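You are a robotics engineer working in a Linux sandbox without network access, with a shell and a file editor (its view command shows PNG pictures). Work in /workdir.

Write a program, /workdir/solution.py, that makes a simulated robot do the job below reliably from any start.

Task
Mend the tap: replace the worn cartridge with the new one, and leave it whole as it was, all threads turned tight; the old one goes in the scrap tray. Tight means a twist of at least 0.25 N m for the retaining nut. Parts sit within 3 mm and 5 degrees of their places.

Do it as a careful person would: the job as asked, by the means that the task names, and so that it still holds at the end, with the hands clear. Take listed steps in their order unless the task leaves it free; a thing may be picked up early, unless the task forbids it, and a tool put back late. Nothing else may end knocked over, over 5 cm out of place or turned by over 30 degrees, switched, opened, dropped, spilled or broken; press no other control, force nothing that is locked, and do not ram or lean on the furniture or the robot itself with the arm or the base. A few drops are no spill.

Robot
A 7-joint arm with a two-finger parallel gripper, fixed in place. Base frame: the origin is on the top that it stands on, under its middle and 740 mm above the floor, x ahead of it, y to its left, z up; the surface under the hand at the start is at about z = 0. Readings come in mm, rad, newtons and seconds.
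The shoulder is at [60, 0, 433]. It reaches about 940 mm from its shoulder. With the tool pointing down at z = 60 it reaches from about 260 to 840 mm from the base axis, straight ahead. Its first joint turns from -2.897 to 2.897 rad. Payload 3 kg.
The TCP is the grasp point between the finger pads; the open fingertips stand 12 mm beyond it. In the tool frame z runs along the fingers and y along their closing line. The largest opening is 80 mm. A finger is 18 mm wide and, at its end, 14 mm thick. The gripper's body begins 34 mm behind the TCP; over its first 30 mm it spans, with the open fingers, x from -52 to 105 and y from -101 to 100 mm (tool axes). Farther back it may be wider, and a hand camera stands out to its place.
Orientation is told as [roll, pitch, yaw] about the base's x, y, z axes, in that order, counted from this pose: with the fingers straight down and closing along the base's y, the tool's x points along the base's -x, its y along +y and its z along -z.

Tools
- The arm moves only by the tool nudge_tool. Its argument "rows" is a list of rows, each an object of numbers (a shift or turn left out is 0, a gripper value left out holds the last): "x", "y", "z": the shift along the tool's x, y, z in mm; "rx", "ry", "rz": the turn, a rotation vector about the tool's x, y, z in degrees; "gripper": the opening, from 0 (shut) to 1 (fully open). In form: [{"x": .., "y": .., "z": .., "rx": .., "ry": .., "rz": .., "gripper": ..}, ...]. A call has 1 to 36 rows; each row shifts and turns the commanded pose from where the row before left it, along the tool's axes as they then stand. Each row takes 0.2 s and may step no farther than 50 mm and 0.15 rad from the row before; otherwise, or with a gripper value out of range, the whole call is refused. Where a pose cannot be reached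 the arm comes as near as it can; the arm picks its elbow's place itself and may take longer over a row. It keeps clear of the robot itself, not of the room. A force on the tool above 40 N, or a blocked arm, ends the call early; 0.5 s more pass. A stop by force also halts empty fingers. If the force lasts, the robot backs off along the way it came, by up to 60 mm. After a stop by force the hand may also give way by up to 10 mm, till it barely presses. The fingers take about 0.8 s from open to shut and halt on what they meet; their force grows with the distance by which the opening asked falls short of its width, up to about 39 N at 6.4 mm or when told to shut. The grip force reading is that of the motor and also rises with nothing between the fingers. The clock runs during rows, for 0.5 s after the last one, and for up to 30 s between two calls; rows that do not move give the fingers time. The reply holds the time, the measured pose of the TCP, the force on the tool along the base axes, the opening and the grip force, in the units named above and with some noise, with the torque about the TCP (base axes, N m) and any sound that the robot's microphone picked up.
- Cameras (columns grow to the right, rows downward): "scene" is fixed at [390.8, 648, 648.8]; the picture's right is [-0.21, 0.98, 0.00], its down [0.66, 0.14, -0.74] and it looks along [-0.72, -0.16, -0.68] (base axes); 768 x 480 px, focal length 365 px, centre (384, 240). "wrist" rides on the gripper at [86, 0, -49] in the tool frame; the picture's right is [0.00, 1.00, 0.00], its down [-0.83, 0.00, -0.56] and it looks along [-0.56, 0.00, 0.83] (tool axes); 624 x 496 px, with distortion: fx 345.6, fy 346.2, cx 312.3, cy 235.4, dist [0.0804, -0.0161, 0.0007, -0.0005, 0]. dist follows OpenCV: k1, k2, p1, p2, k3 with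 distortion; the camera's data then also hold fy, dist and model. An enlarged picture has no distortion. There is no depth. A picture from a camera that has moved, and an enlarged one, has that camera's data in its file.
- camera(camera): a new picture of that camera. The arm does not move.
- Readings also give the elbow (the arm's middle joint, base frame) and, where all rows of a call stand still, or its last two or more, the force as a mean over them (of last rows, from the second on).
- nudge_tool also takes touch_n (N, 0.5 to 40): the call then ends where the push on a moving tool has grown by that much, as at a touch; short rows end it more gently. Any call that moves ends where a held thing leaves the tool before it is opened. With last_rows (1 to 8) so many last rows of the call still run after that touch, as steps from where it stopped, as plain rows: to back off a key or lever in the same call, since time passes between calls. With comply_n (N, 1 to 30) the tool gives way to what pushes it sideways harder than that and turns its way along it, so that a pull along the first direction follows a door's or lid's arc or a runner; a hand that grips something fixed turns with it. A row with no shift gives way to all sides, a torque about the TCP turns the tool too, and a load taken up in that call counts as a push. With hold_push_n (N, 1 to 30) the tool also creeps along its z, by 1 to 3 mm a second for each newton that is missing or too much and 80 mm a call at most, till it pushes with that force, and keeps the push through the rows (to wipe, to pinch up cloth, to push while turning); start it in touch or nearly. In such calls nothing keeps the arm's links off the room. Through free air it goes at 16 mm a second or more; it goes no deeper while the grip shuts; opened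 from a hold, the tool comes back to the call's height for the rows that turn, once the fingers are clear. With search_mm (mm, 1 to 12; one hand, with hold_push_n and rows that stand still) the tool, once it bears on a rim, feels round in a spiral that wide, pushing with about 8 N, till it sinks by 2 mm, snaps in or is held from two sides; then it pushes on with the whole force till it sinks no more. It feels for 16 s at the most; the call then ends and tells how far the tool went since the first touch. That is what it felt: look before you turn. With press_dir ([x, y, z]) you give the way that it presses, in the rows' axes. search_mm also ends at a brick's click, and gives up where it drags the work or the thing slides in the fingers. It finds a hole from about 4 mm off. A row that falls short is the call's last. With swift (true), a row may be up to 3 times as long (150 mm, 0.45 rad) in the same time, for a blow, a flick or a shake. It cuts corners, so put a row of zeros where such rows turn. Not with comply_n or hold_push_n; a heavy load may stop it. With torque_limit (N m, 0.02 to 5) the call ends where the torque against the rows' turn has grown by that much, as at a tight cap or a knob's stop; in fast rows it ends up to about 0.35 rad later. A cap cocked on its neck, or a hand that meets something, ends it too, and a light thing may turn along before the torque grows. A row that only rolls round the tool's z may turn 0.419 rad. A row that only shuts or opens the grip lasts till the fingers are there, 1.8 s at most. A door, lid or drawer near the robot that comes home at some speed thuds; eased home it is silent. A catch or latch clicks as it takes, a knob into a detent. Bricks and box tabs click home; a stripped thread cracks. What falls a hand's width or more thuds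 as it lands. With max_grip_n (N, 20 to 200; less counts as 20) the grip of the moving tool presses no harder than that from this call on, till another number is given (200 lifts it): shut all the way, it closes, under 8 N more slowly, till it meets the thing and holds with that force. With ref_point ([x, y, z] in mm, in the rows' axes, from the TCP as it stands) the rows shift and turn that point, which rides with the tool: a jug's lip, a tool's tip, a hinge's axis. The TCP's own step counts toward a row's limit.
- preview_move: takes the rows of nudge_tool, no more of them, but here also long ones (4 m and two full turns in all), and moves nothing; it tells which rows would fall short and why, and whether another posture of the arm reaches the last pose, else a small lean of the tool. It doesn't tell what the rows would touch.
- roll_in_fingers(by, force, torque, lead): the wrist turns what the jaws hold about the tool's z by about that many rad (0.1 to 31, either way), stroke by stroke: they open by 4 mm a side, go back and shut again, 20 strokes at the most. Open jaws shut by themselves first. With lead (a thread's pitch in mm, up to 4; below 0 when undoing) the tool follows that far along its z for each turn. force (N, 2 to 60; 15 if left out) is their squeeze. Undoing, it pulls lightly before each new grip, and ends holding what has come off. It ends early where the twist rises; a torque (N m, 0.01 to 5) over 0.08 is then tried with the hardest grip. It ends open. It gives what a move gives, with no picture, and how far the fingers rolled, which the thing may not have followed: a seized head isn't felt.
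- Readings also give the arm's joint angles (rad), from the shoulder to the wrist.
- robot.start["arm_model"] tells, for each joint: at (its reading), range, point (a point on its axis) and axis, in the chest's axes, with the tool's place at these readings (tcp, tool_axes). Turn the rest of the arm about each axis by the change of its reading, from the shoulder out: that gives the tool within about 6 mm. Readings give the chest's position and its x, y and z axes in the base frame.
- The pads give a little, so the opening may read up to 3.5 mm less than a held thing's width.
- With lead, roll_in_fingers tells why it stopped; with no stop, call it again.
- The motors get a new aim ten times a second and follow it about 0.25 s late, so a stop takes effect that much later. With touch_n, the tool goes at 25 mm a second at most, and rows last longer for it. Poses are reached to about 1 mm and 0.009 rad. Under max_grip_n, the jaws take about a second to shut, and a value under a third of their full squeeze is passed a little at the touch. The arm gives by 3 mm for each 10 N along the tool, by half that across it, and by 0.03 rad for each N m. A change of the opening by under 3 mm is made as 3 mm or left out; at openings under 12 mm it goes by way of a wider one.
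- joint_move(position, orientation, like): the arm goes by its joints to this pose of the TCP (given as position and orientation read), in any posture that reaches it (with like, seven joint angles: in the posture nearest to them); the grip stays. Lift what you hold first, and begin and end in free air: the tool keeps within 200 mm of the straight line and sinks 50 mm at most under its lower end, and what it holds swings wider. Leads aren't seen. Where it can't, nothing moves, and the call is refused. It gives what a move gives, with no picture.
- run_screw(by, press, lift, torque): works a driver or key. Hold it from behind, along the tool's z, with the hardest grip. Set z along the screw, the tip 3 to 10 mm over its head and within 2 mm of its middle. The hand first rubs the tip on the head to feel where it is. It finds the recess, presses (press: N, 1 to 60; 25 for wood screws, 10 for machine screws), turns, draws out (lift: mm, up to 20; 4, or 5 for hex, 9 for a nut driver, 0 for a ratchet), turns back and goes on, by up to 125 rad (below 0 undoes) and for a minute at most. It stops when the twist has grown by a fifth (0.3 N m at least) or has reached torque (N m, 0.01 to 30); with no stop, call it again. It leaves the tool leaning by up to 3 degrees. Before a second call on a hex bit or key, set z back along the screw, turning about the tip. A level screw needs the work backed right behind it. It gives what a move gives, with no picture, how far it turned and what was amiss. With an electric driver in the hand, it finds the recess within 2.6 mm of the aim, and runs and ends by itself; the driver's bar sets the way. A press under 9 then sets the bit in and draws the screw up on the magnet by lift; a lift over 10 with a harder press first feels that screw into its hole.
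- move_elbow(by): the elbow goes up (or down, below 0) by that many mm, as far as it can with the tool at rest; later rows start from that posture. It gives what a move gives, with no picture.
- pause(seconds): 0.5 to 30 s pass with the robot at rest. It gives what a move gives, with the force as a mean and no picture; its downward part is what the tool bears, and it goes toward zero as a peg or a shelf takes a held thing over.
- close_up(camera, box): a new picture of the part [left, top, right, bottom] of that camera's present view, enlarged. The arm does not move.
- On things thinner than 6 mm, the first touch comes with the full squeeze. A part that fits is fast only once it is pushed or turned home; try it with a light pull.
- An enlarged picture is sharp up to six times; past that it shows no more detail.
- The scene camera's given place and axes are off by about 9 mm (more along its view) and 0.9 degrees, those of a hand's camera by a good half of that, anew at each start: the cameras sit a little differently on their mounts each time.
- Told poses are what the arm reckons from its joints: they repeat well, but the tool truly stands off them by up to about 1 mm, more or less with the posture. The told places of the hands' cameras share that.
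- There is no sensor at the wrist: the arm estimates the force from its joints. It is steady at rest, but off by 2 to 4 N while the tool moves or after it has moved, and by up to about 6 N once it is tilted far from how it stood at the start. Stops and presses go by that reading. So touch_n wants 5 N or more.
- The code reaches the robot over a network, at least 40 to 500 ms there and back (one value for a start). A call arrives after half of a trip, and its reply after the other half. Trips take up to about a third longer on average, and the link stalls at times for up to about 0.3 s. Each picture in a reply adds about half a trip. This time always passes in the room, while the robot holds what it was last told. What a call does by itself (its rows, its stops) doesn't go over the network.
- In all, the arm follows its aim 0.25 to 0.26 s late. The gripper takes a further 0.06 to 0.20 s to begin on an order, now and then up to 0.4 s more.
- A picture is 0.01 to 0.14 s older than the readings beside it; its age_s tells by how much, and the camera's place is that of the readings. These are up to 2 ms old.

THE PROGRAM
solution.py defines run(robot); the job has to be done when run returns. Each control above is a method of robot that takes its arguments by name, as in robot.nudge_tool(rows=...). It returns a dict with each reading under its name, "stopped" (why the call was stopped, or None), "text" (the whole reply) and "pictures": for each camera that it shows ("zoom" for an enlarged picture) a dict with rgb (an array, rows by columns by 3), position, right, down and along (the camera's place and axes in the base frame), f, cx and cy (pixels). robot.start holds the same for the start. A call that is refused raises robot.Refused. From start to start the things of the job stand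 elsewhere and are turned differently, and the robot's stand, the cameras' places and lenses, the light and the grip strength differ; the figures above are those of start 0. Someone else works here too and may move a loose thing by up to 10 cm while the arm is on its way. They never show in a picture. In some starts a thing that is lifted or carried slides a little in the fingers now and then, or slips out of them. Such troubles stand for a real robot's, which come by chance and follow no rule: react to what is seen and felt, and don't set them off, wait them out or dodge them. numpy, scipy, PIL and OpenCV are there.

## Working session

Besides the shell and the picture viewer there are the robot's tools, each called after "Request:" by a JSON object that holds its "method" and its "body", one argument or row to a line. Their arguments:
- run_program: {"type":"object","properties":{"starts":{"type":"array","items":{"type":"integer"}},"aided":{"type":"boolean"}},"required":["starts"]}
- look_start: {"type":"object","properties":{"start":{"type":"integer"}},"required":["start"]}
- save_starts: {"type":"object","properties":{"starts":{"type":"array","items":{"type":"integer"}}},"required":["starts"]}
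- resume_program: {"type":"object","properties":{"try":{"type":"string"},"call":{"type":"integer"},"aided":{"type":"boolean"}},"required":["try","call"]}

Start 0 reads:
time_s: 0.0
position: [-172.9, 452.7, 413.3]
orientation: [0.0, 0.0, 0.0]
ft_force: [0.0, 0.0, 0.0]
torque: [0.0, 0.0, 0.0]
finger_gap: 80.0
gripper_force: 0.1
joint angles: [1.885, -0.096, 0.159, 2.227, 0.017, 1.011, 2.033]
elbow: [31.9, 44.0, 754.9]
chest position: [0.0, 0.1, 433.0]
chest axes: [[1.0, 0.0, 0.0], [0.0, 1.0, 0.0], [0.0, 0.0, 1.0]]
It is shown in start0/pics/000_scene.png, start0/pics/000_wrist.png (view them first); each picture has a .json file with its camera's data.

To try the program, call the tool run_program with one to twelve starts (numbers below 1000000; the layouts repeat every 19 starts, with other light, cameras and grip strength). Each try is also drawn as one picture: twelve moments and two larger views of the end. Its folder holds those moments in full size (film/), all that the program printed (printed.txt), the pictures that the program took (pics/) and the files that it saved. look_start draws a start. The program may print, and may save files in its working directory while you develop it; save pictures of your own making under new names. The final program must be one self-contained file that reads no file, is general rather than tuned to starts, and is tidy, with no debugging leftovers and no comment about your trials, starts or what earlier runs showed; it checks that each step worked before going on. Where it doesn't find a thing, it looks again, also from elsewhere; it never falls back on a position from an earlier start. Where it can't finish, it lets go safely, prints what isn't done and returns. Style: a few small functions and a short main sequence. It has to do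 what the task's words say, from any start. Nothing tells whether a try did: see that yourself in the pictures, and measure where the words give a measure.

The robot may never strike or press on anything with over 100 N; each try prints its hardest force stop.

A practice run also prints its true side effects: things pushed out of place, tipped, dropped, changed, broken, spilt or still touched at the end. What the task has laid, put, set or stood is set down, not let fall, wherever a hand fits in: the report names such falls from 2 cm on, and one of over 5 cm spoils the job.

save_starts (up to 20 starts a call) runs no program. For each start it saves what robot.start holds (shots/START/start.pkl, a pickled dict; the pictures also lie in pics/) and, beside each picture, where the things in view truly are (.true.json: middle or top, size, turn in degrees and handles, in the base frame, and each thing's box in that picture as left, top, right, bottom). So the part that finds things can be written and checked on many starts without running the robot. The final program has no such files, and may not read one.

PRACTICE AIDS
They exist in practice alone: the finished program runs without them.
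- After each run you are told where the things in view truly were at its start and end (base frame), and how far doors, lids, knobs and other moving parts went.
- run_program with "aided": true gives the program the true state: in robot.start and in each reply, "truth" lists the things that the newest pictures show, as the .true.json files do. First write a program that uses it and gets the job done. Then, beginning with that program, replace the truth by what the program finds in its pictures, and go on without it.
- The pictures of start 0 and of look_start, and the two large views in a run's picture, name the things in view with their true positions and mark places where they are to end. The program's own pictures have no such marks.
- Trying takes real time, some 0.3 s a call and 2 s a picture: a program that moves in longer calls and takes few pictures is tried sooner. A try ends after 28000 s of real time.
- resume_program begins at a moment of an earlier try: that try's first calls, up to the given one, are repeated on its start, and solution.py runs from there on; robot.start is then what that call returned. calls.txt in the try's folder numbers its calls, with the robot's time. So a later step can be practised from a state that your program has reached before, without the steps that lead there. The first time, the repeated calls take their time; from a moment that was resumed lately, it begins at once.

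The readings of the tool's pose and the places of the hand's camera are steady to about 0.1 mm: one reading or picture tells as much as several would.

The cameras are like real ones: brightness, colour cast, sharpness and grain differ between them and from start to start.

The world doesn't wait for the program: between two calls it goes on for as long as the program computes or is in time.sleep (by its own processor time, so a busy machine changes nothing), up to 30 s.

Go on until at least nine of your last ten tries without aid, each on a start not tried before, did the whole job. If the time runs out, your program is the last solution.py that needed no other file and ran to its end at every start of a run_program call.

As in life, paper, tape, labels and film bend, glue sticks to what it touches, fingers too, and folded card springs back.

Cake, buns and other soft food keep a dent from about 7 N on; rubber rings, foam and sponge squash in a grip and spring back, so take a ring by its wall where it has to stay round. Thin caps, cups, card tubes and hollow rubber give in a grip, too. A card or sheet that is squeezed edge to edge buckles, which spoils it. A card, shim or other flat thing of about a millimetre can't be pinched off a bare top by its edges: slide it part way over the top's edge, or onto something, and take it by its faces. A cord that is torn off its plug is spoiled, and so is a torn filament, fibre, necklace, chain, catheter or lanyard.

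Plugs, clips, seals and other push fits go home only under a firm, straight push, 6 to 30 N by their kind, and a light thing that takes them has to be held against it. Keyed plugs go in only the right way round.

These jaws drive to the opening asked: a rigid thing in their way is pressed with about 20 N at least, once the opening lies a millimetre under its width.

```bash
cd /workdir; ls -laR . | head -50; cat start0/pics/*.json; nproc; python3 -c "import cv2, scipy, numpy; print(cv2.__version__, scipy.__version__, numpy.__version__)"
```

```text
.:
total 16
drwxr-xr-x  4 agent agent 4096 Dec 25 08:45 .
drwxr-xr-x 22 root  root  4096 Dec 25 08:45 ..
drwxr-xr-x  2 agent agent 4096 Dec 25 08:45 pics
drwxr-xr-x  3 agent agent 4096 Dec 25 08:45 start0

./pics:
total 8
drwxr-xr-x 2 agent agent 4096 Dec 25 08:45 .
drwxr-xr-x 4 agent agent 4096 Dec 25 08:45 ..

./start0:
total 12
drwxr-xr-x 3 agent agent 4096 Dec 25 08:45 .
drwxr-xr-x 4 agent agent 4096 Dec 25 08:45 ..
drwxr-xr-x 2 agent agent 4096 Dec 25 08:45 pics

./start0/pics:
total 832
drwxr-xr-x 2 agent agent   4096 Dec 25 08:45 .
drwxr-xr-x 3 agent agent   4096 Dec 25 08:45 ..
-rw-r--r-- 1 agent agent    194 Jan  1  1970 000_scene.json
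-rw-r--r-- 1 agent agent 465226 Jan  1  1970 000_scene.png
-rw-r--r-- 1 agent agent    273 Jan  1  1970 000_wrist.json
-rw-r--r-- 1 agent agent 368489 Jan  1  1970 000_wrist.png
{"position": [390.8, 648.0, 648.8], "right": [-0.2129, 0.9771, 0.0], "down": [0.6596, 0.1437, -0.7377], "along": [-0.7208, -0.157, -0.6751], "f": 365.4, "cx": 384.0, "cy": 240.0, "age_s": 0.082}{"position": [-259.6, 452.0, 461.3], "right": [-0.0005, 1.0, -0.0001], "down": [0.8261, 0.0005, 0.5636], "along": [0.5636, 0.0002, -0.8261], "f": 345.6, "cx": 312.3, "cy": 235.4, "fy": 346.2, "dist": [0.0804, -0.0161, 0.0007, -0.0005, 0], "model": "radial", "age_s": 0.036}2
4.12.0 1.16.1 2.3.5
```

View /workdir/start0/pics/000_scene.png

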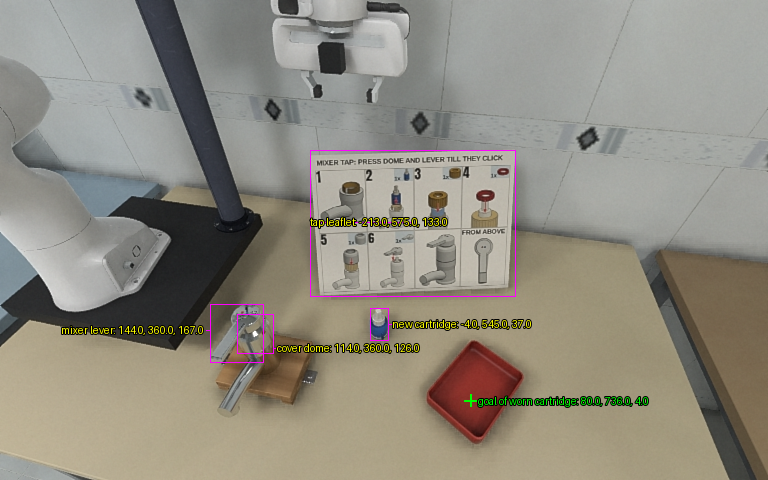

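View /workdir/start0/pics/000_wrist.png

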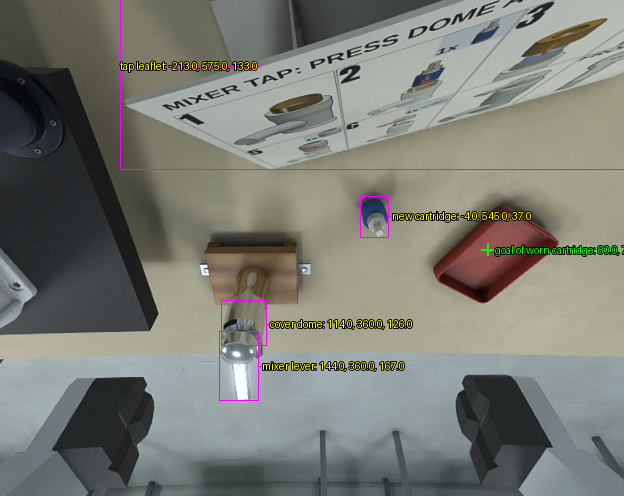

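Request:
{"method": "save_starts", "body": {
  "starts": [0,1,2,3,4,5,6,7,8,9,10,11,12,13,14,15,16,17,18]
}}

```text
shots/0: start.pkl, pics/000_scene.true.json, pics/000_wrist.true.json
shots/1: start.pkl, pics/000_scene.true.json, pics/000_wrist.true.json
shots/2: start.pkl, pics/000_scene.true.json, pics/000_wrist.true.json
shots/3: start.pkl, pics/000_scene.true.json, pics/000_wrist.true.json
shots/4: start.pkl, pics/000_scene.true.json, pics/000_wrist.true.json
shots/5: start.pkl, pics/000_scene.true.json, pics/000_wrist.true.json
shots/6: start.pkl, pics/000_scene.true.json, pics/000_wrist.true.json
shots/7: start.pkl, pics/000_scene.true.json, pics/000_wrist.true.json
shots/8: start.pkl, pics/000_scene.true.json, pics/000_wrist.true.json
shots/9: start.pkl, pics/000_scene.true.json, pics/000_wrist.true.json
shots/10: start.pkl, pics/000_scene.true.json, pics/000_wrist.true.json
shots/11: start.pkl, pics/000_scene.true.json, pics/000_wrist.true.json
shots/12: start.pkl, pics/000_scene.true.json, pics/000_wrist.true.json
shots/13: start.pkl, pics/000_scene.true.json, pics/000_wrist.true.json
shots/14: start.pkl, pics/000_scene.true.json, pics/000_wrist.true.json
shots/15: start.pkl, pics/000_scene.true.json, pics/000_wrist.true.json
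shots/16: start.pkl, pics/000_scene.true.json, pics/000_wrist.true.json
shots/17: start.pkl, pics/000_scene.true.json, pics/000_wrist.true.json
shots/18: start.pkl, pics/000_scene.true.json, pics/000_wrist.true.json
```

```bash
cd /workdir; ls shots/0 shots/0/pics; cat shots/0/pics/*.true.json; python3 -c "
import pickle
s=pickle.load(open('shots/0/start.pkl','rb'))
for k,v in s.items():
    if k=='pictures':
        for c,p in v.items(): print(c,{a:(b if a!='rgb' else b.shape) for a,b in p.items()})
    else: print(k,v)
"
```

```text
shots/0:
pics
start.pkl

shots/0/pics:
000_scene.json
000_scene.png
000_scene.true.json
000_wrist.json
000_wrist.png
000_wrist.true.json
{"time_s": 0.0, "things": [{"name": "new cartridge", "centre": [-4.0, 545.0, 37.0], "size": [35.0, 38.0, 74.0], "yaw": 126.0, "tilt": 0, "foot_top_z": [0.0, 74.0], "box": [370, 308, 388, 340]}, {"name": "cover dome", "centre": [114.0, 360.0, 126.0], "size": [56.0, 56.0, 44.0], "yaw": 90.0, "tilt": 0, "foot_top_z": [104.0, 149.0], "box": [237, 314, 273, 353]}, {"name": "mixer lever", "centre": [144.0, 360.0, 167.0], "size": [45.0, 105.0, 31.0], "yaw": 90.0, "tilt": 0, "foot_top_z": [151.0, 182.0], "box": [210, 304, 263, 362]}, {"name": "scrap tray", "top": [80.0, 736.0, 4.0], "size": [144.0, 104.0], "yaw": -31.0}, {"name": "tap leaflet", "centre": [-213.0, 575.0, 133.0], "size": [420.0, 193.0, 265.0], "yaw": 105.0, "tilt": 0, "foot_top_z": [0.0, 265.0], "box": [310, 150, 515, 296]}]}{"time_s": 0.0, "things": [{"name": "new cartridge", "centre": [-4.0, 545.0, 37.0], "size": [35.0, 38.0, 74.0], "yaw": 126.0, "tilt": 0, "foot_top_z": [0.0, 74.0], "box": [360, 196, 388, 237]}, {"name": "cover dome", "centre": [114.0, 360.0, 126.0], "size": [56.0, 56.0, 44.0], "yaw": 90.0, "tilt": 0, "foot_top_z": [104.0, 149.0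], "box": [221, 300, 266, 345]}, {"name": "mixer lever", "centre": [144.0, 360.0, 167.0], "size": [45.0, 105.0, 31.0], "yaw": 90.0, "tilt": 0, "foot_top_z": [151.0, 182.0], "box": [219, 331, 258, 400]}, {"name": "scrap tray", "top": [80.0, 736.0, 4.0], "size": [144.0, 104.0], "yaw": -31.0}, {"name": "tap leaflet", "centre": [-213.0, 575.0, 133.0], "size": [420.0, 193.0, 265.0], "yaw": 105.0, "tilt": 0, "foot_top_z": [0.0, 265.0], "box": [120, -35, 652, 169]}]}stopped None
text time_s: 0.0
position: [-172.9, 452.7, 413.3]
orientation: [0.0, 0.0, 0.0]
ft_force: [0.0, 0.0, 0.0]
torque: [0.0, 0.0, 0.0]
finger_gap: 80.0
gripper_force: 0.1
joint angles: [1.885, -0.096, 0.159, 2.227, 0.017, 1.011, 2.033]
elbow: [31.9, 44.0, 754.9]
chest position: [0.0, 0.1, 433.0]
chest axes: [[1.0, 0.0, 0.0], [0.0, 1.0, 0.0], [0.0, 0.0, 1.0]]
time_s 0.0
position [-172.9, 452.7, 413.3]
orientation [0.0, 0.0, 0.0]
ft_force [0.0, 0.0, 0.0]
torque [0.0, 0.0, 0.0]
finger_gap 80.0
gripper_force 0.1
joint angles [1.885, -0.096, 0.159, 2.227, 0.017, 1.011, 2.033]
elbow [31.9, 44.0, 754.9]
chest position [0.0, 0.1, 433.0]
chest axes [[1.0, 0.0, 0.0], [0.0, 1.0, 0.0], [0.0, 0.0, 1.0]]
scene {'position': array([390.8, 648. , 648.8]), 'right': array([-0.2129,  0.9771,  0.    ]), 'down': array([ 0.6596,  0.1437, -0.7377]), 'along': array([-0.7208, -0.157 , -0.6751]), 'f': 365.4, 'cx': 384.0, 'cy': 240.0, 'age_s': 0.082, 'rgb': (480, 768, 3)}
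wrist {'position': array([-259.6,  452. ,  461.3]), 'right': array([-5.e-04,  1.e+00, -1.e-04]), 'down': array([8.261e-01, 5.000e-04, 5.636e-01]), 'along': array([ 5.636e-01,  2.000e-04, -8.261e-01]), 'f': 345.6, 'cx': 312.3, 'cy': 235.4, 'fy': 346.2, 'dist': array([ 0.0804, -0.0161,  0.0007, -0.0005,  0.    ]), 'model': 'radial', 'age_s': 0.036, 'rgb': (496, 624, 3)}
arm_model {'at': [1.88408, -0.09529, 0.15917, 2.22669, 0.01728, 1.00985, 2.03278], 'range': [[-2.86234, 2.86234], [-1.72788, 1.72788], [-2.86234, 2.86234], [0.10472, 3.03687], [-2.86234, 2.86234], [-0.57596, 3.12414], [-3.64774, 2.07694]], 'point': [[60.0, 0.0, 0.0], [60.0, 0.0, 0.0], [69.3, -28.6, 314.6], [31.8, 44.5, 322.4], [-134.0, 374.0, 187.6], [-134.0, 374.0, 187.6], [-173.2, 452.7, 80.6]], 'axis': [[0.0, 0.0, 1.0], [-0.9513, -0.3082, 0.0], [0.0293, -0.0906, 0.9955], [-0.8906, -0.4545, -0.0151], [-0.3775, 0.7575, -0.5326], [-0.8949, -0.4463, -0.0005], [0.0008, -0.0005, -1.0]], 'slides': [False, False, False, False, False, False, False], 'tcp': [-173.1, 452.7, -19.4], 'tool_axes': [[-1.0, -0.0007, -0.0008], [-0.0007, 1.0, -0.0005], [0.0008, -0.0005, -1.0]]}
```

```bash
cd /workdir; mkdir -p tmp; cat > montage.py <<'E'
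import pickle,cv2,numpy as np
for cam in ['scene','wrist']:
  for part,rng in enumerate([range(0,9),range(9,19)]):
    ims=[]
    for i in rng:
        s=pickle.load(open(f'shots/{i}/start.pkl','rb'))
        im=s['pictures'][cam]['rgb'][...,::-1].copy()
        im=cv2.resize(im,None,fx=.75,fy=.75,interpolation=cv2.INTER_AREA)
        cv2.putText(im,str(i),(5,25),0,1,(0,0,255),2)
        ims.append(im)
    while len(ims)%3: ims.append(ims[0]*0)
    cv2.imwrite(f'tmp/m_{cam}{part}.png',np.vstack([np.hstack(ims[i:i+3]) for i in range(0,len(ims),3)]))
E
python3 montage.py
```

```text
(no output)
```

View /workdir/tmp/m_scene0.png

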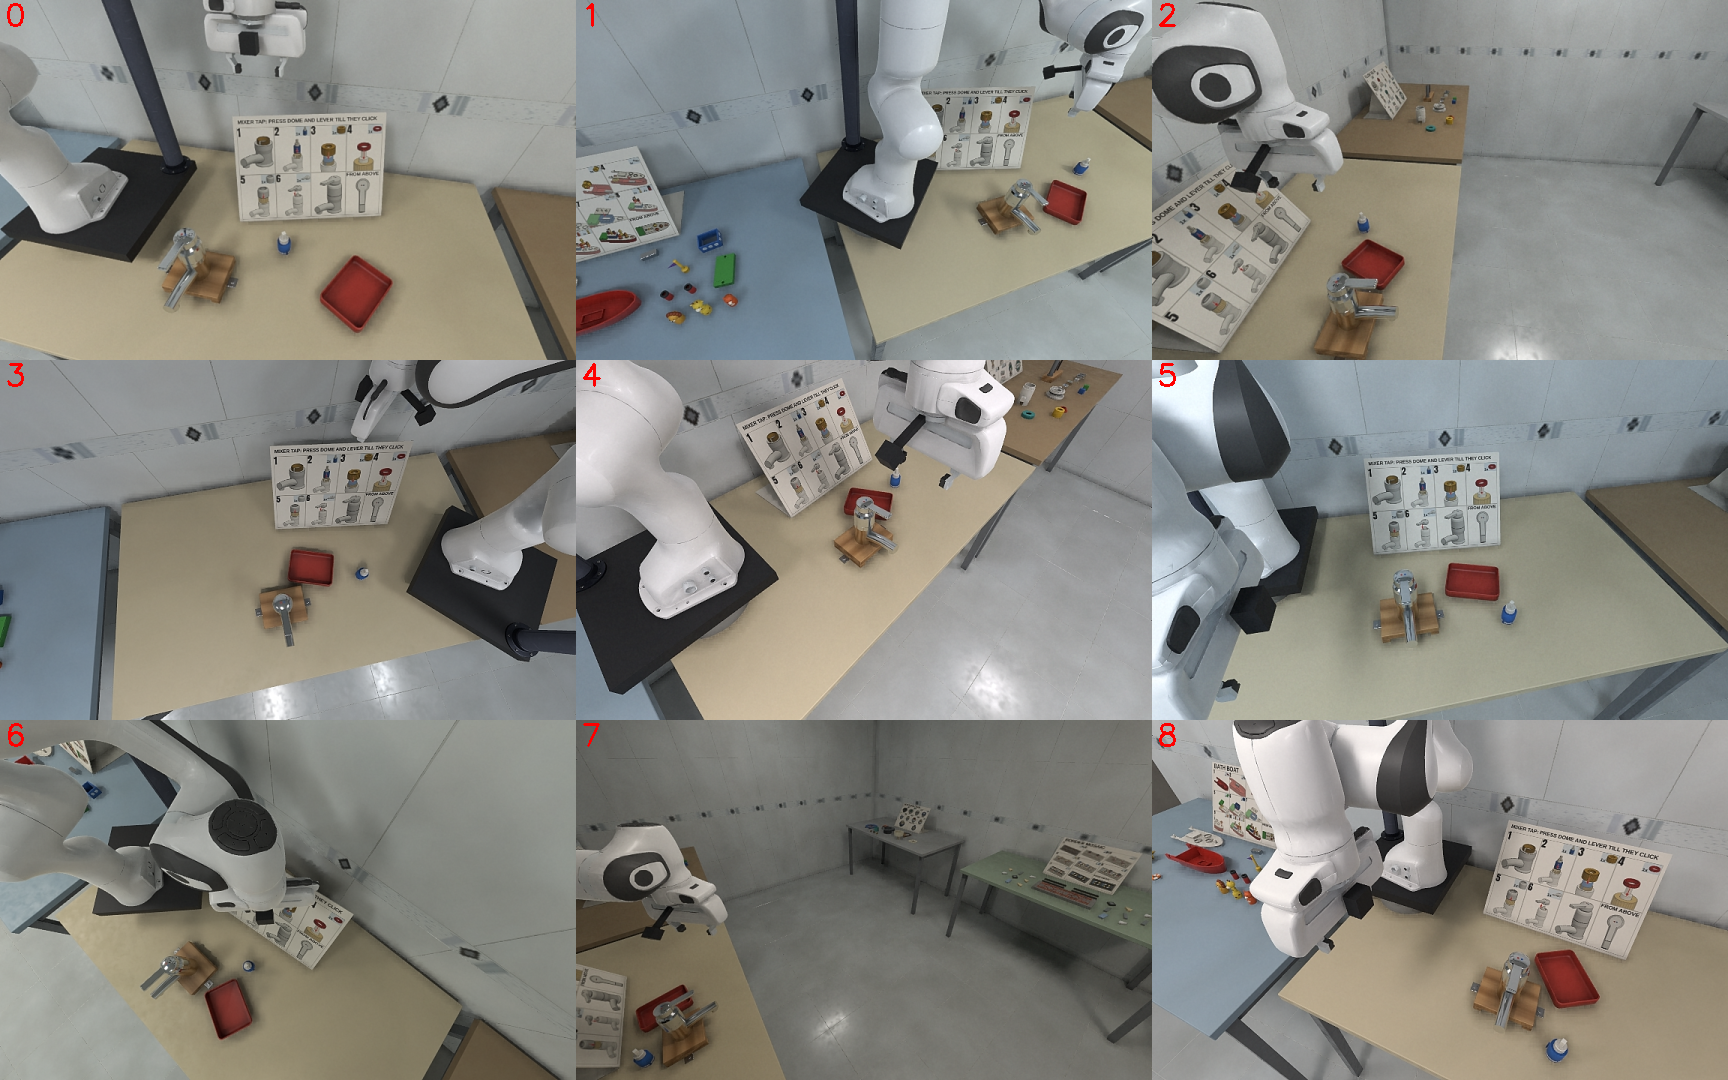

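View /workdir/tmp/m_scene1.png

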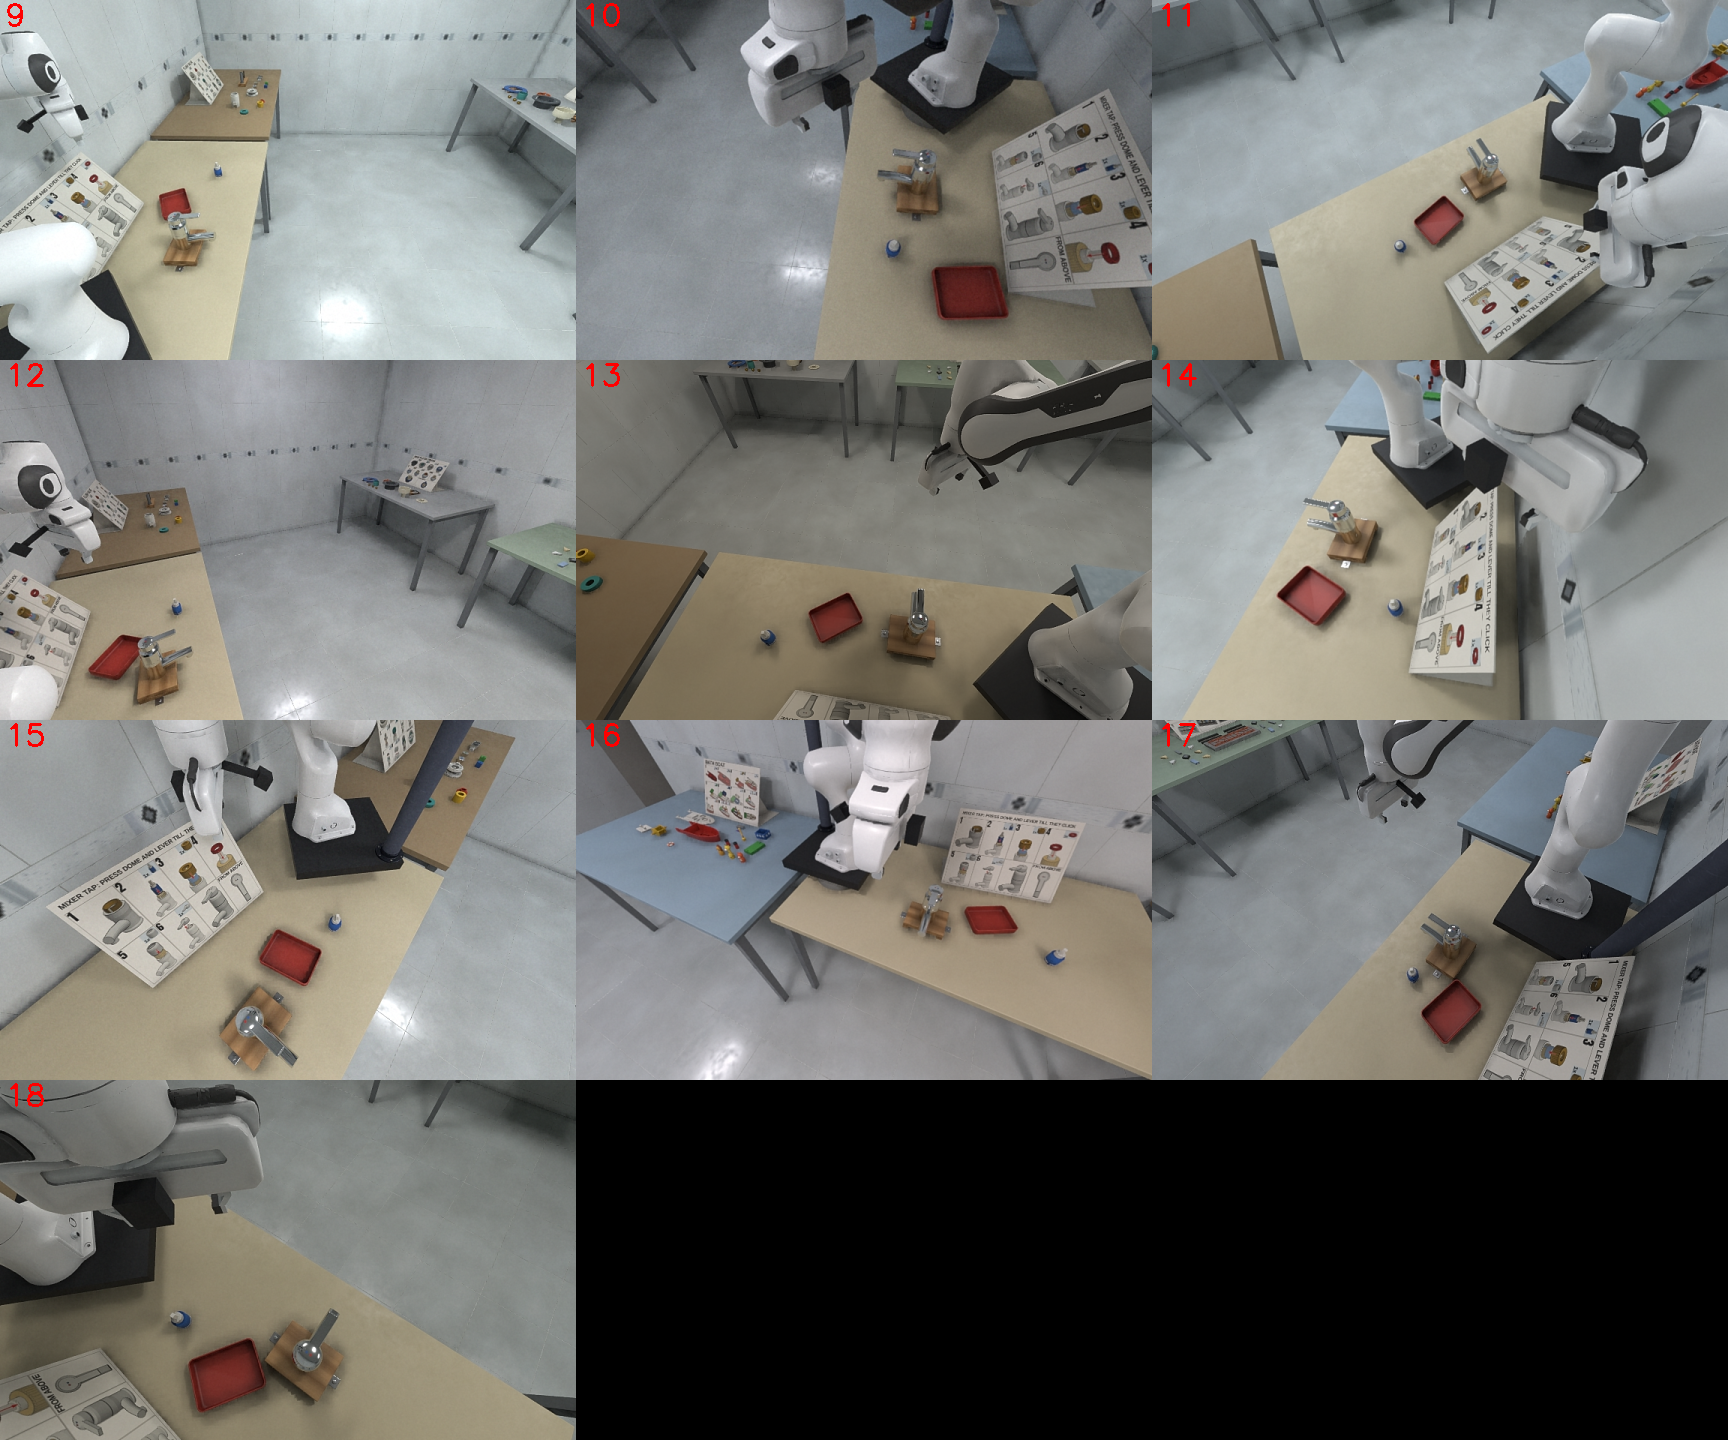

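```bash
cd /workdir; python3 -c "
import pickle,json
for i in range(19):
    s=pickle.load(open(f'shots/{i}/start.pkl','rb'))
    t=json.load(open(f'shots/{i}/pics/000_scene.true.json'))['things']
    print(i,s['position'],s['orientation'],s['joint angles'],s['pictures']['scene']['position'],s['chest position'])
    print('   ',' | '.join(f\"{x['name'][:9]} {x.get('centre',x.get('top'))} {x['size']} {x['yaw']}\".replace('.0','') for x in t))
"
```

```text
0 [-172.9, 452.7, 413.3] [0.0, 0.0, 0.0] [1.885, -0.096, 0.159, 2.227, 0.017, 1.011, 2.033] [390.8 648.  648.8] [0.0, 0.1, 433.0]
    new cartr [-4, 545, 37] [35, 38, 74] 126 | cover dom [114, 360, 126] [56, 56, 44] 90 | mixer lev [144, 360, 167] [45, 105, 31] 90 | scrap tra [80, 736, 4] [144, 104] -31 | tap leafl [-213, 575, 133] [420, 193, 265] 105
1 [436.8, 349.6, 352.1] [0.0, 0.0, 0.0] [0.747, 0.0, 0.0, 2.286, 0.0, 0.855, 0.747] [ 216.3 -492.7  807.7] [-0.0, 0.0, 433.2]
    new cartr [629, 501, 37] [35, 38, 74] -31 | cover dom [406, 174, 126] [56, 56, 44] 45 | mixer lev [427, 153, 167] [45, 105, 31] 45 | scrap tra [585, 315, 4] [144, 104] -98 | tap leafl [199, 409, 133] [420, 193, 265] 28 | scrap tra [585, 315, 14] [150, 110, 28] -98
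2 [438.7, -183.1, 353.3] [0.002, -0.004, -0.002] [0.185, -0.339, -0.641, 2.583, -0.262, 0.848, -0.251] [  60.5 -498.5  650.1] [0.1, 0.1, 433.0]
    new cartr [668, -182, 37] [35, 38, 74] -41 | cover dom [360, -264, 126] [56, 56, 44] 0 | mixer lev [360, -294, 167] [45, 105, 31] 0 | scrap tra [529, -261, 4] [144, 104] -114 | scrap tra [529, -261, 14] [150, 110, 28] -114 | tap leafl [471, 104, 133] [420, 193, 265] 2
3 [484.9, 24.8, 389.6] [0.002, 0.002, -0.007] [0.028, -0.316, 0.028, 2.524, 0.014, 0.935, 0.054] [402.4 496.3 805.4] [0.2, 0.0, 433.0]
    new cartr [280, 224, 37] [35, 38, 74] -50 | cover dom [443, 462, 126] [56, 56, 44] -135 | mixer lev [421, 484, 167] [45, 105, 31] -135 | scrap tra [436, 302, 4] [144, 104] -154 | tap leafl [512, 46, 133] [420, 193, 265] -143
4 [380.9, -319.0, 371.5] [0.0, 0.002, 0.0] [-0.78, -0.208, -0.002, 2.466, -0.002, 0.881, -0.78] [  55.6 -494.4  647.3] [-0.1, -0.0, 433.0]
    new cartr [685, -54, 37] [35, 38, 74] 170 | cover dom [410, -164, 126] [56, 56, 44] 0 | mixer lev [410, -194, 167] [45, 105, 31] 0 | scrap tra [535, -66, 4] [144, 104] 123
5 [216.1, -440.7, 341.0] [-0.002, 0.0, 0.0] [-1.229, -0.113, -0.002, 2.454, 0.0, 0.799, -1.23] [ 401.8 -640.6  648.9] [0.0, 0.1, 433.0]
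    new cartr [663, -261, 37] [35, 38, 74] -60 | cover dom [410, -214, 126] [56, 56, 44] 0 | mixer lev [410, -244, 167] [45, 105, 31] 0 | scrap tra [604, -131, 4] [144, 104] -18
6 [238.5, 465.7, 328.3] [0.0, 0.0, 0.0] [1.183, -0.003, 0.021, 2.363, 0.0, 0.782, 1.204] [395.7 500.3 805.3] [0.1, -0.1, 433.0]
    new cartr [347, 372, 37] [35, 38, 74] 140 | cover dom [335, 174, 126] [56, 56, 44] 45 | mixer lev [356, 153, 167] [45, 105, 31] 45 | scrap tra [469, 302, 4] [144, 104] -158 | tap leafl [167, 477, 133] [420, 193, 265] 52 | scrap tra [469, 302, 14] [150, 110, 28] -158
7 [480.2, 18.0, 399.3] [0.0, 0.0, 0.0] [0.003, -0.347, 0.038, 2.525, 0.016, 0.962, 0.03] [  60.6 -498.6  810.4] [0.0, -0.1, 433.0]
    new cartr [288, 201, 37] [35, 38, 74] -16 | cover dom [370, 139, 126] [56, 56, 44] 45 | mixer lev [392, 117, 167] [45, 105, 31] 45 | scrap tra [450, 287, 4] [144, 104] -35
8 [135.8, -427.7, 332.5] [0.0, 0.0, 0.0] [-1.379, -0.192, -0.016, 2.566, -0.003, 0.768, -1.391] [ 396.2 -641.4  648.7] [0.0, 0.1, 432.9]
    new cartr [534, -346, 37] [35, 38, 74] -114 | cover dom [410, -264, 126] [56, 56, 44] 0 | mixer lev [410, -294, 167] [45, 105, 31] 0 | scrap tra [534, -151, 4] [144, 104] 121
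9 [247.1, 492.7, 398.2] [0.0, 0.0, 0.0] [1.192, -0.024, 0.016, 2.187, 0.0, 0.979, 1.208] [ 226.8 -492.8  809.3] [0.0, -0.0, 433.1]
    new cartr [689, 513, 37] [35, 38, 74] 20 | cover dom [371, 209, 126] [56, 56, 44] 45 | mixer lev [392, 188, 167] [45, 105, 31] 45 | scrap tra [440, 451, 4] [144, 104] -107 | tap leafl [131, 475, 133] [420, 193, 265] 45 | scrap tra [440, 451, 14] [150, 110, 28] -107
10 [100.3, -483.9, 346.1] [0.0, 0.0, 0.0] [-1.487, -0.07, -0.002, 2.389, 0.0, 0.824, -1.489] [ 394.9 -645.7  646.5] [-0.2, 0.2, 433.1]
    new cartr [293, -473, 37] [35, 38, 74] 16 | cover dom [209, -300, 126] [56, 56, 44] -45 | mixer lev [188, -321, 167] [45, 105, 31] -45 | scrap tra [475, -407, 4] [144, 104] -129
11 [113.7, 466.5, 334.1] [0.0, 0.0, 0.0] [1.36, -0.094, 0.096, 2.454, 0.012, 0.782, 1.445] [401.5 644.8 805.8] [0.1, 0.2, 433.1]
    new cartr [556, 563, 37] [35, 38, 74] -137 | cover dom [335, 245, 126] [56, 56, 44] 45 | mixer lev [356, 224, 167] [45, 105, 31] 45 | scrap tra [457, 439, 4] [144, 104] 57 | tap leafl [175, 545, 133] [420, 193, 265] 46
12 [406.2, 265.5, 434.2] [0.0, 0.0, 0.002] [0.771, -0.339, -0.112, 2.423, -0.042, 1.056, 0.688] [  60.4 -495.8  811.4] [0.2, -0.0, 433.0]
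    new cartr [659, 259, 37] [35, 38, 74] -52 | cover dom [406, 103, 126] [56, 56, 44] 45 | mixer lev [427, 82, 167] [45, 105, 31] 45 | scrap tra [409, 283, 4] [144, 104] 11 | scrap tra [409, 283, 14] [150, 110, 28] 11 | tap leafl [305, 522, 133] [420, 193, 265] 45
13 [511.3, 29.3, 392.1] [0.0, 0.0, 0.002] [0.033, -0.237, 0.03, 2.442, 0.009, 0.939, 0.058] [226.3 495.4 807.3] [0.0, 0.0, 432.9]
    new cartr [592, 601, 37] [35, 38, 74] -127 | cover dom [335, 245, 126] [56, 56, 44] 45 | mixer lev [356, 224, 167] [45, 105, 31] 45 | scrap tra [526, 399, 4] [144, 104] -99
14 [214.0, 510.9, 423.6] [0.0, 0.0, 0.0] [1.267, -0.033, 0.01, 2.129, 0.0, 1.045, 1.278] [395.8 644.2 646.8] [0.1, 0.1, 433.0]
    new cartr [377, 404, 37] [35, 38, 74] -35 | cover dom [371, 139, 126] [56, 56, 44] 45 | mixer lev [392, 117, 167] [45, 105, 31] 45 | scrap tra [540, 234, 4] [144, 104] -68 | tap leafl [216, 465, 133] [420, 193, 265] 45
15 [315.7, 269.1, 366.7] [0.0, 0.0, 0.0] [0.759, -0.459, 0.052, 2.716, 0.03, 0.887, 0.789] [219.2 643.2 646.6] [0.1, -0.0, 433.0]
    new cartr [48, 361, 37] [35, 38, 74] -103 | cover dom [301, 604, 126] [56, 56, 44] -135 | mixer lev [280, 625, 167] [45, 105, 31] -135 | scrap tra [197, 444, 4] [144, 104] 145 | tap leafl [479, 269, 133] [420, 193, 265] -139 | scrap tra [197, 444, 14] [150, 110, 28] 145
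16 [306.7, -322.4, 405.2] [0.002, 0.002, 0.007] [-0.906, -0.4, -0.012, 2.557, -0.007, 0.986, -0.92] [ 396.5 -642.1  648.1] [-0.0, -0.1, 432.9]
    new cartr [812, -105, 37] [35, 38, 74] -30 | cover dom [410, -114, 126] [56, 56, 44] 0 | mixer lev [410, -144, 167] [45, 105, 31] 0 | scrap tra [621, -20, 4] [144, 104] -154
17 [511.3, 223.2, 363.2] [-0.002, 0.002, 0.0] [0.431, -0.045, 0.028, 2.311, 0.002, 0.878, 0.457] [ 54.1 644.1 806.8] [0.0, -0.1, 433.1]
    new cartr [270, 493, 37] [35, 38, 74] -136 | cover dom [214, 360, 126] [56, 56, 44] 90 | mixer lev [244, 360, 167] [45, 105, 31] 90 | scrap tra [116, 509, 4] [144, 104] 76
18 [211.4, 400.9, 405.4] [0.0, -0.002, 0.002] [1.182, -0.33, 0.028, 2.494, 0.009, 0.977, 1.201] [395.1 500.8 645.6] [-0.1, 0.0, 432.7]
    new cartr [237, 260, 37] [35, 38, 74] -41 | cover dom [372, 533, 126] [56, 56, 44] -135 | mixer lev [351, 554, 167] [45, 105, 31] -135 | scrap tra [373, 360, 4] [144, 104] -79 | scrap tra [373, 360, 14] [150, 110, 28] -79
```

```bash
cd /workdir; cat > solution.py <<'E'
import cv2, numpy as np
def run(robot):
    for i,b in enumerate([[305,145,525,300],[312,165,415,232],[410,160,515,230],[312,228,415,295],[410,225,515,295],[200,295,330,420],[355,300,405,345]]):
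        r=robot.close_up(camera='scene',box=b)
        p=r['pictures']['zoom']
        print({k:(v if k!='rgb' else v.shape) for k,v in p.items()})
        cv2.imwrite(f'z{i}.png',p['rgb'][...,::-1])
    print(r['text'])
    print(r.keys())
    print(robot.start.get('truth'))
E
```

```text
(no output)
```

Request:
{"method": "run_program", "body": {
  "starts": [0],
  "aided": true
}}

```text
start 0: the program ran to its end; ended at 2 s after 7 calls; force stops 0; side effects: none; picture: runs/002_start0/film.png
truly, at the start (base frame, mm): new cartridge middle [-4.0, 545.0, 37.0], turned 126.0 degrees; cover dome middle [114.0, 360.0, 126.0], turned 90.0 degrees; mixer lever middle [144.0, 360.0, 167.0], turned 90.0 degrees; scrap tray top [80.0, 736.0, 4.0], turned -31.0 degrees; tap leaflet middle [-213.0, 575.0, 133.0], turned 105.0 degrees
truly, at the end (base frame, mm): new cartridge middle [-4.0, 545.0, 37.0], turned 126.0 degrees; cover dome middle [114.0, 360.0, 126.0], turned 90.0 degrees; mixer lever middle [144.0, 360.0, 167.0], turned 90.0 degrees; scrap tray top [80.0, 736.0, 4.0], turned -31.0 degrees; tap leaflet middle [-213.0, 575.0, 133.0], turned 105.0 degrees
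.    ]), 'down': array([ 0.6596,  0.1437, -0.7377]), 'along': array([-0.7208, -0.157 , -0.6751]), 'f': 1131.5, 'cx': 288.0, 'cy': 294.2, 'age_s': 0.088, 'rgb': (480, 768, 3)}
{'position': array([390.8, 648. , 648.8]), 'right': array([-0.2129,  0.9771,  0.    ]), 'down': array([ 0.6596,  0.1437, -0.7377]), 'along': array([-0.7208, -0.157 , -0.6751]), 'f': 2617.6, 'cx': 530.9, 'cy': 537.3, 'age_s': 0.105, 'rgb': (480, 768, 3)}
{'position': array([390.8, 648. , 648.8]), 'right': array([-0.2129,  0.9771,  0.    ]), 'down': array([ 0.6596,  0.1437, -0.7377]), 'along': array([-0.7208, -0.157 , -0.6751]), 'f': 2505.4, 'cx': -154.3, 'cy': 548.6, 'age_s': 0.056, 'rgb': (480, 768, 3)}
{'position': array([390.8, 648. , 648.8]), 'right': array([-0.2129,  0.9771,  0.    ]), 'down': array([ 0.6596,  0.1437, -0.7377]), 'along': array([-0.7208, -0.157 , -0.6751]), 'f': 2617.6, 'cx': 530.9, 'cy': 86.0, 'age_s': 0.053, 'rgb': (480, 768, 3)}
{'position': array([390.8, 648. , 648.8]), 'right': array([-0.2129,  0.9771,  0.    ]), 'down': array([ 0.6596,  0.1437, -0.7377]), 'along': array([-0.7208, -0.157 , -0.6751]), 'f': 2505.4, 'cx': -154.3, 'cy': 102.9, 'age_s': 0.11, 'rgb': (480, 768, 3)}
{'position': array([390.8, 648. , 648.8]), 'right': array([-0.2129,  0.9771,  0.    ]), 'down': array([ 0.6596,  0.1437, -0.7377]), 'along': array([-0.7208, -0.157 , -0.6751]), 'f': 1403.0, 'cx': 841.0, 'cy': -211.2, 'age_s': 0.06, 'rgb': (480, 768, 3)}
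{'position': array([390.8, 648. , 648.8]), 'right': array([-0.2129,  0.9771,  0.    ]), 'down': array([ 0.6596,  0.1437, -0.7377]), 'along': array([-0.7208, -0.157 , -0.6751]), 'f': 3897.3, 'cx': 426.7, 'cy': -640.0, 'age_s': 0.057, 'rgb': (480, 768, 3)}
10.67 times; it has an f, cx and cy of its own
dict_keys(['stopped', 'text', '10.67 times; it has an f, cx and cy of its own', 'truth', 'pictures'])
[{'name': 'new cartridge', 'centre': [-4.0, 545.0, 37.0], 'size': [35.0, 38.0, 74.0], 'yaw': 126.0, 'tilt': 0, 'foot_top_z': [0.0, 74.0]}, {'name': 'cover dome', 'centre': [114.0, 360.0, 126.0], 'size': [56.0, 56.0, 44.0], 'yaw': 90.0, 'tilt': 0, 'foot_top_z': [104.0, 149.0]}, {'name': 'mixer lever', 'centre': [144.0, 360.0, 167.0], 'size': [45.0, 105.0, 31.0], 'yaw': 90.0, 'tilt': 0, 'foot_top_z': [151.0, 182.0]}, {'name': 'scrap tray', 'top': [80.0, 736.0, 4.0], 'size': [144.0, 104.0], 'yaw': -31.0}, {'name': 'tap leaflet', 'centre': [-213.0, 575.0, 133.0], 'size': [420.0, 193.0, 265.0], 'yaw': 105.0, 'tilt': 0, 'foot_top_z': [0.0, 265.0]}]
```

```bash
cd /workdir; ls -R runs/002_start0; cd runs/002_start0; python3 -c "
import cv2,numpy as np
z=[cv2.imread(f'z{i}.png') for i in range(7)]
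cv2.imwrite('/workdir/tmp/a.png',np.vstack([np.hstack(z[1:3]),np.hstack(z[3:5]),np.hstack(z[5:7])]))
"
```

```text
runs/002_start0:
calls.txt
film
film.png
pics
printed.txt
solution.py
z0.png
z1.png
z2.png
z3.png
z4.png
z5.png
z6.png

runs/002_start0/film:
00_0s.png
01_0s.png
02_0s.png
03_0s.png
04_0s.png
05_0s.png
06_2s.png
07_2s.png
08_2s.png
09_2s.png
10_2s.png
11_2s.png

runs/002_start0/pics:
000_scene.json
000_scene.png
000_wrist.json
000_wrist.png
001_zoom.json
001_zoom.png
002_zoom.json
002_zoom.png
003_zoom.json
003_zoom.png
004_zoom.json
004_zoom.png
005_zoom.json
005_zoom.png
006_zoom.json
006_zoom.png
007_zoom.json
007_zoom.png
```

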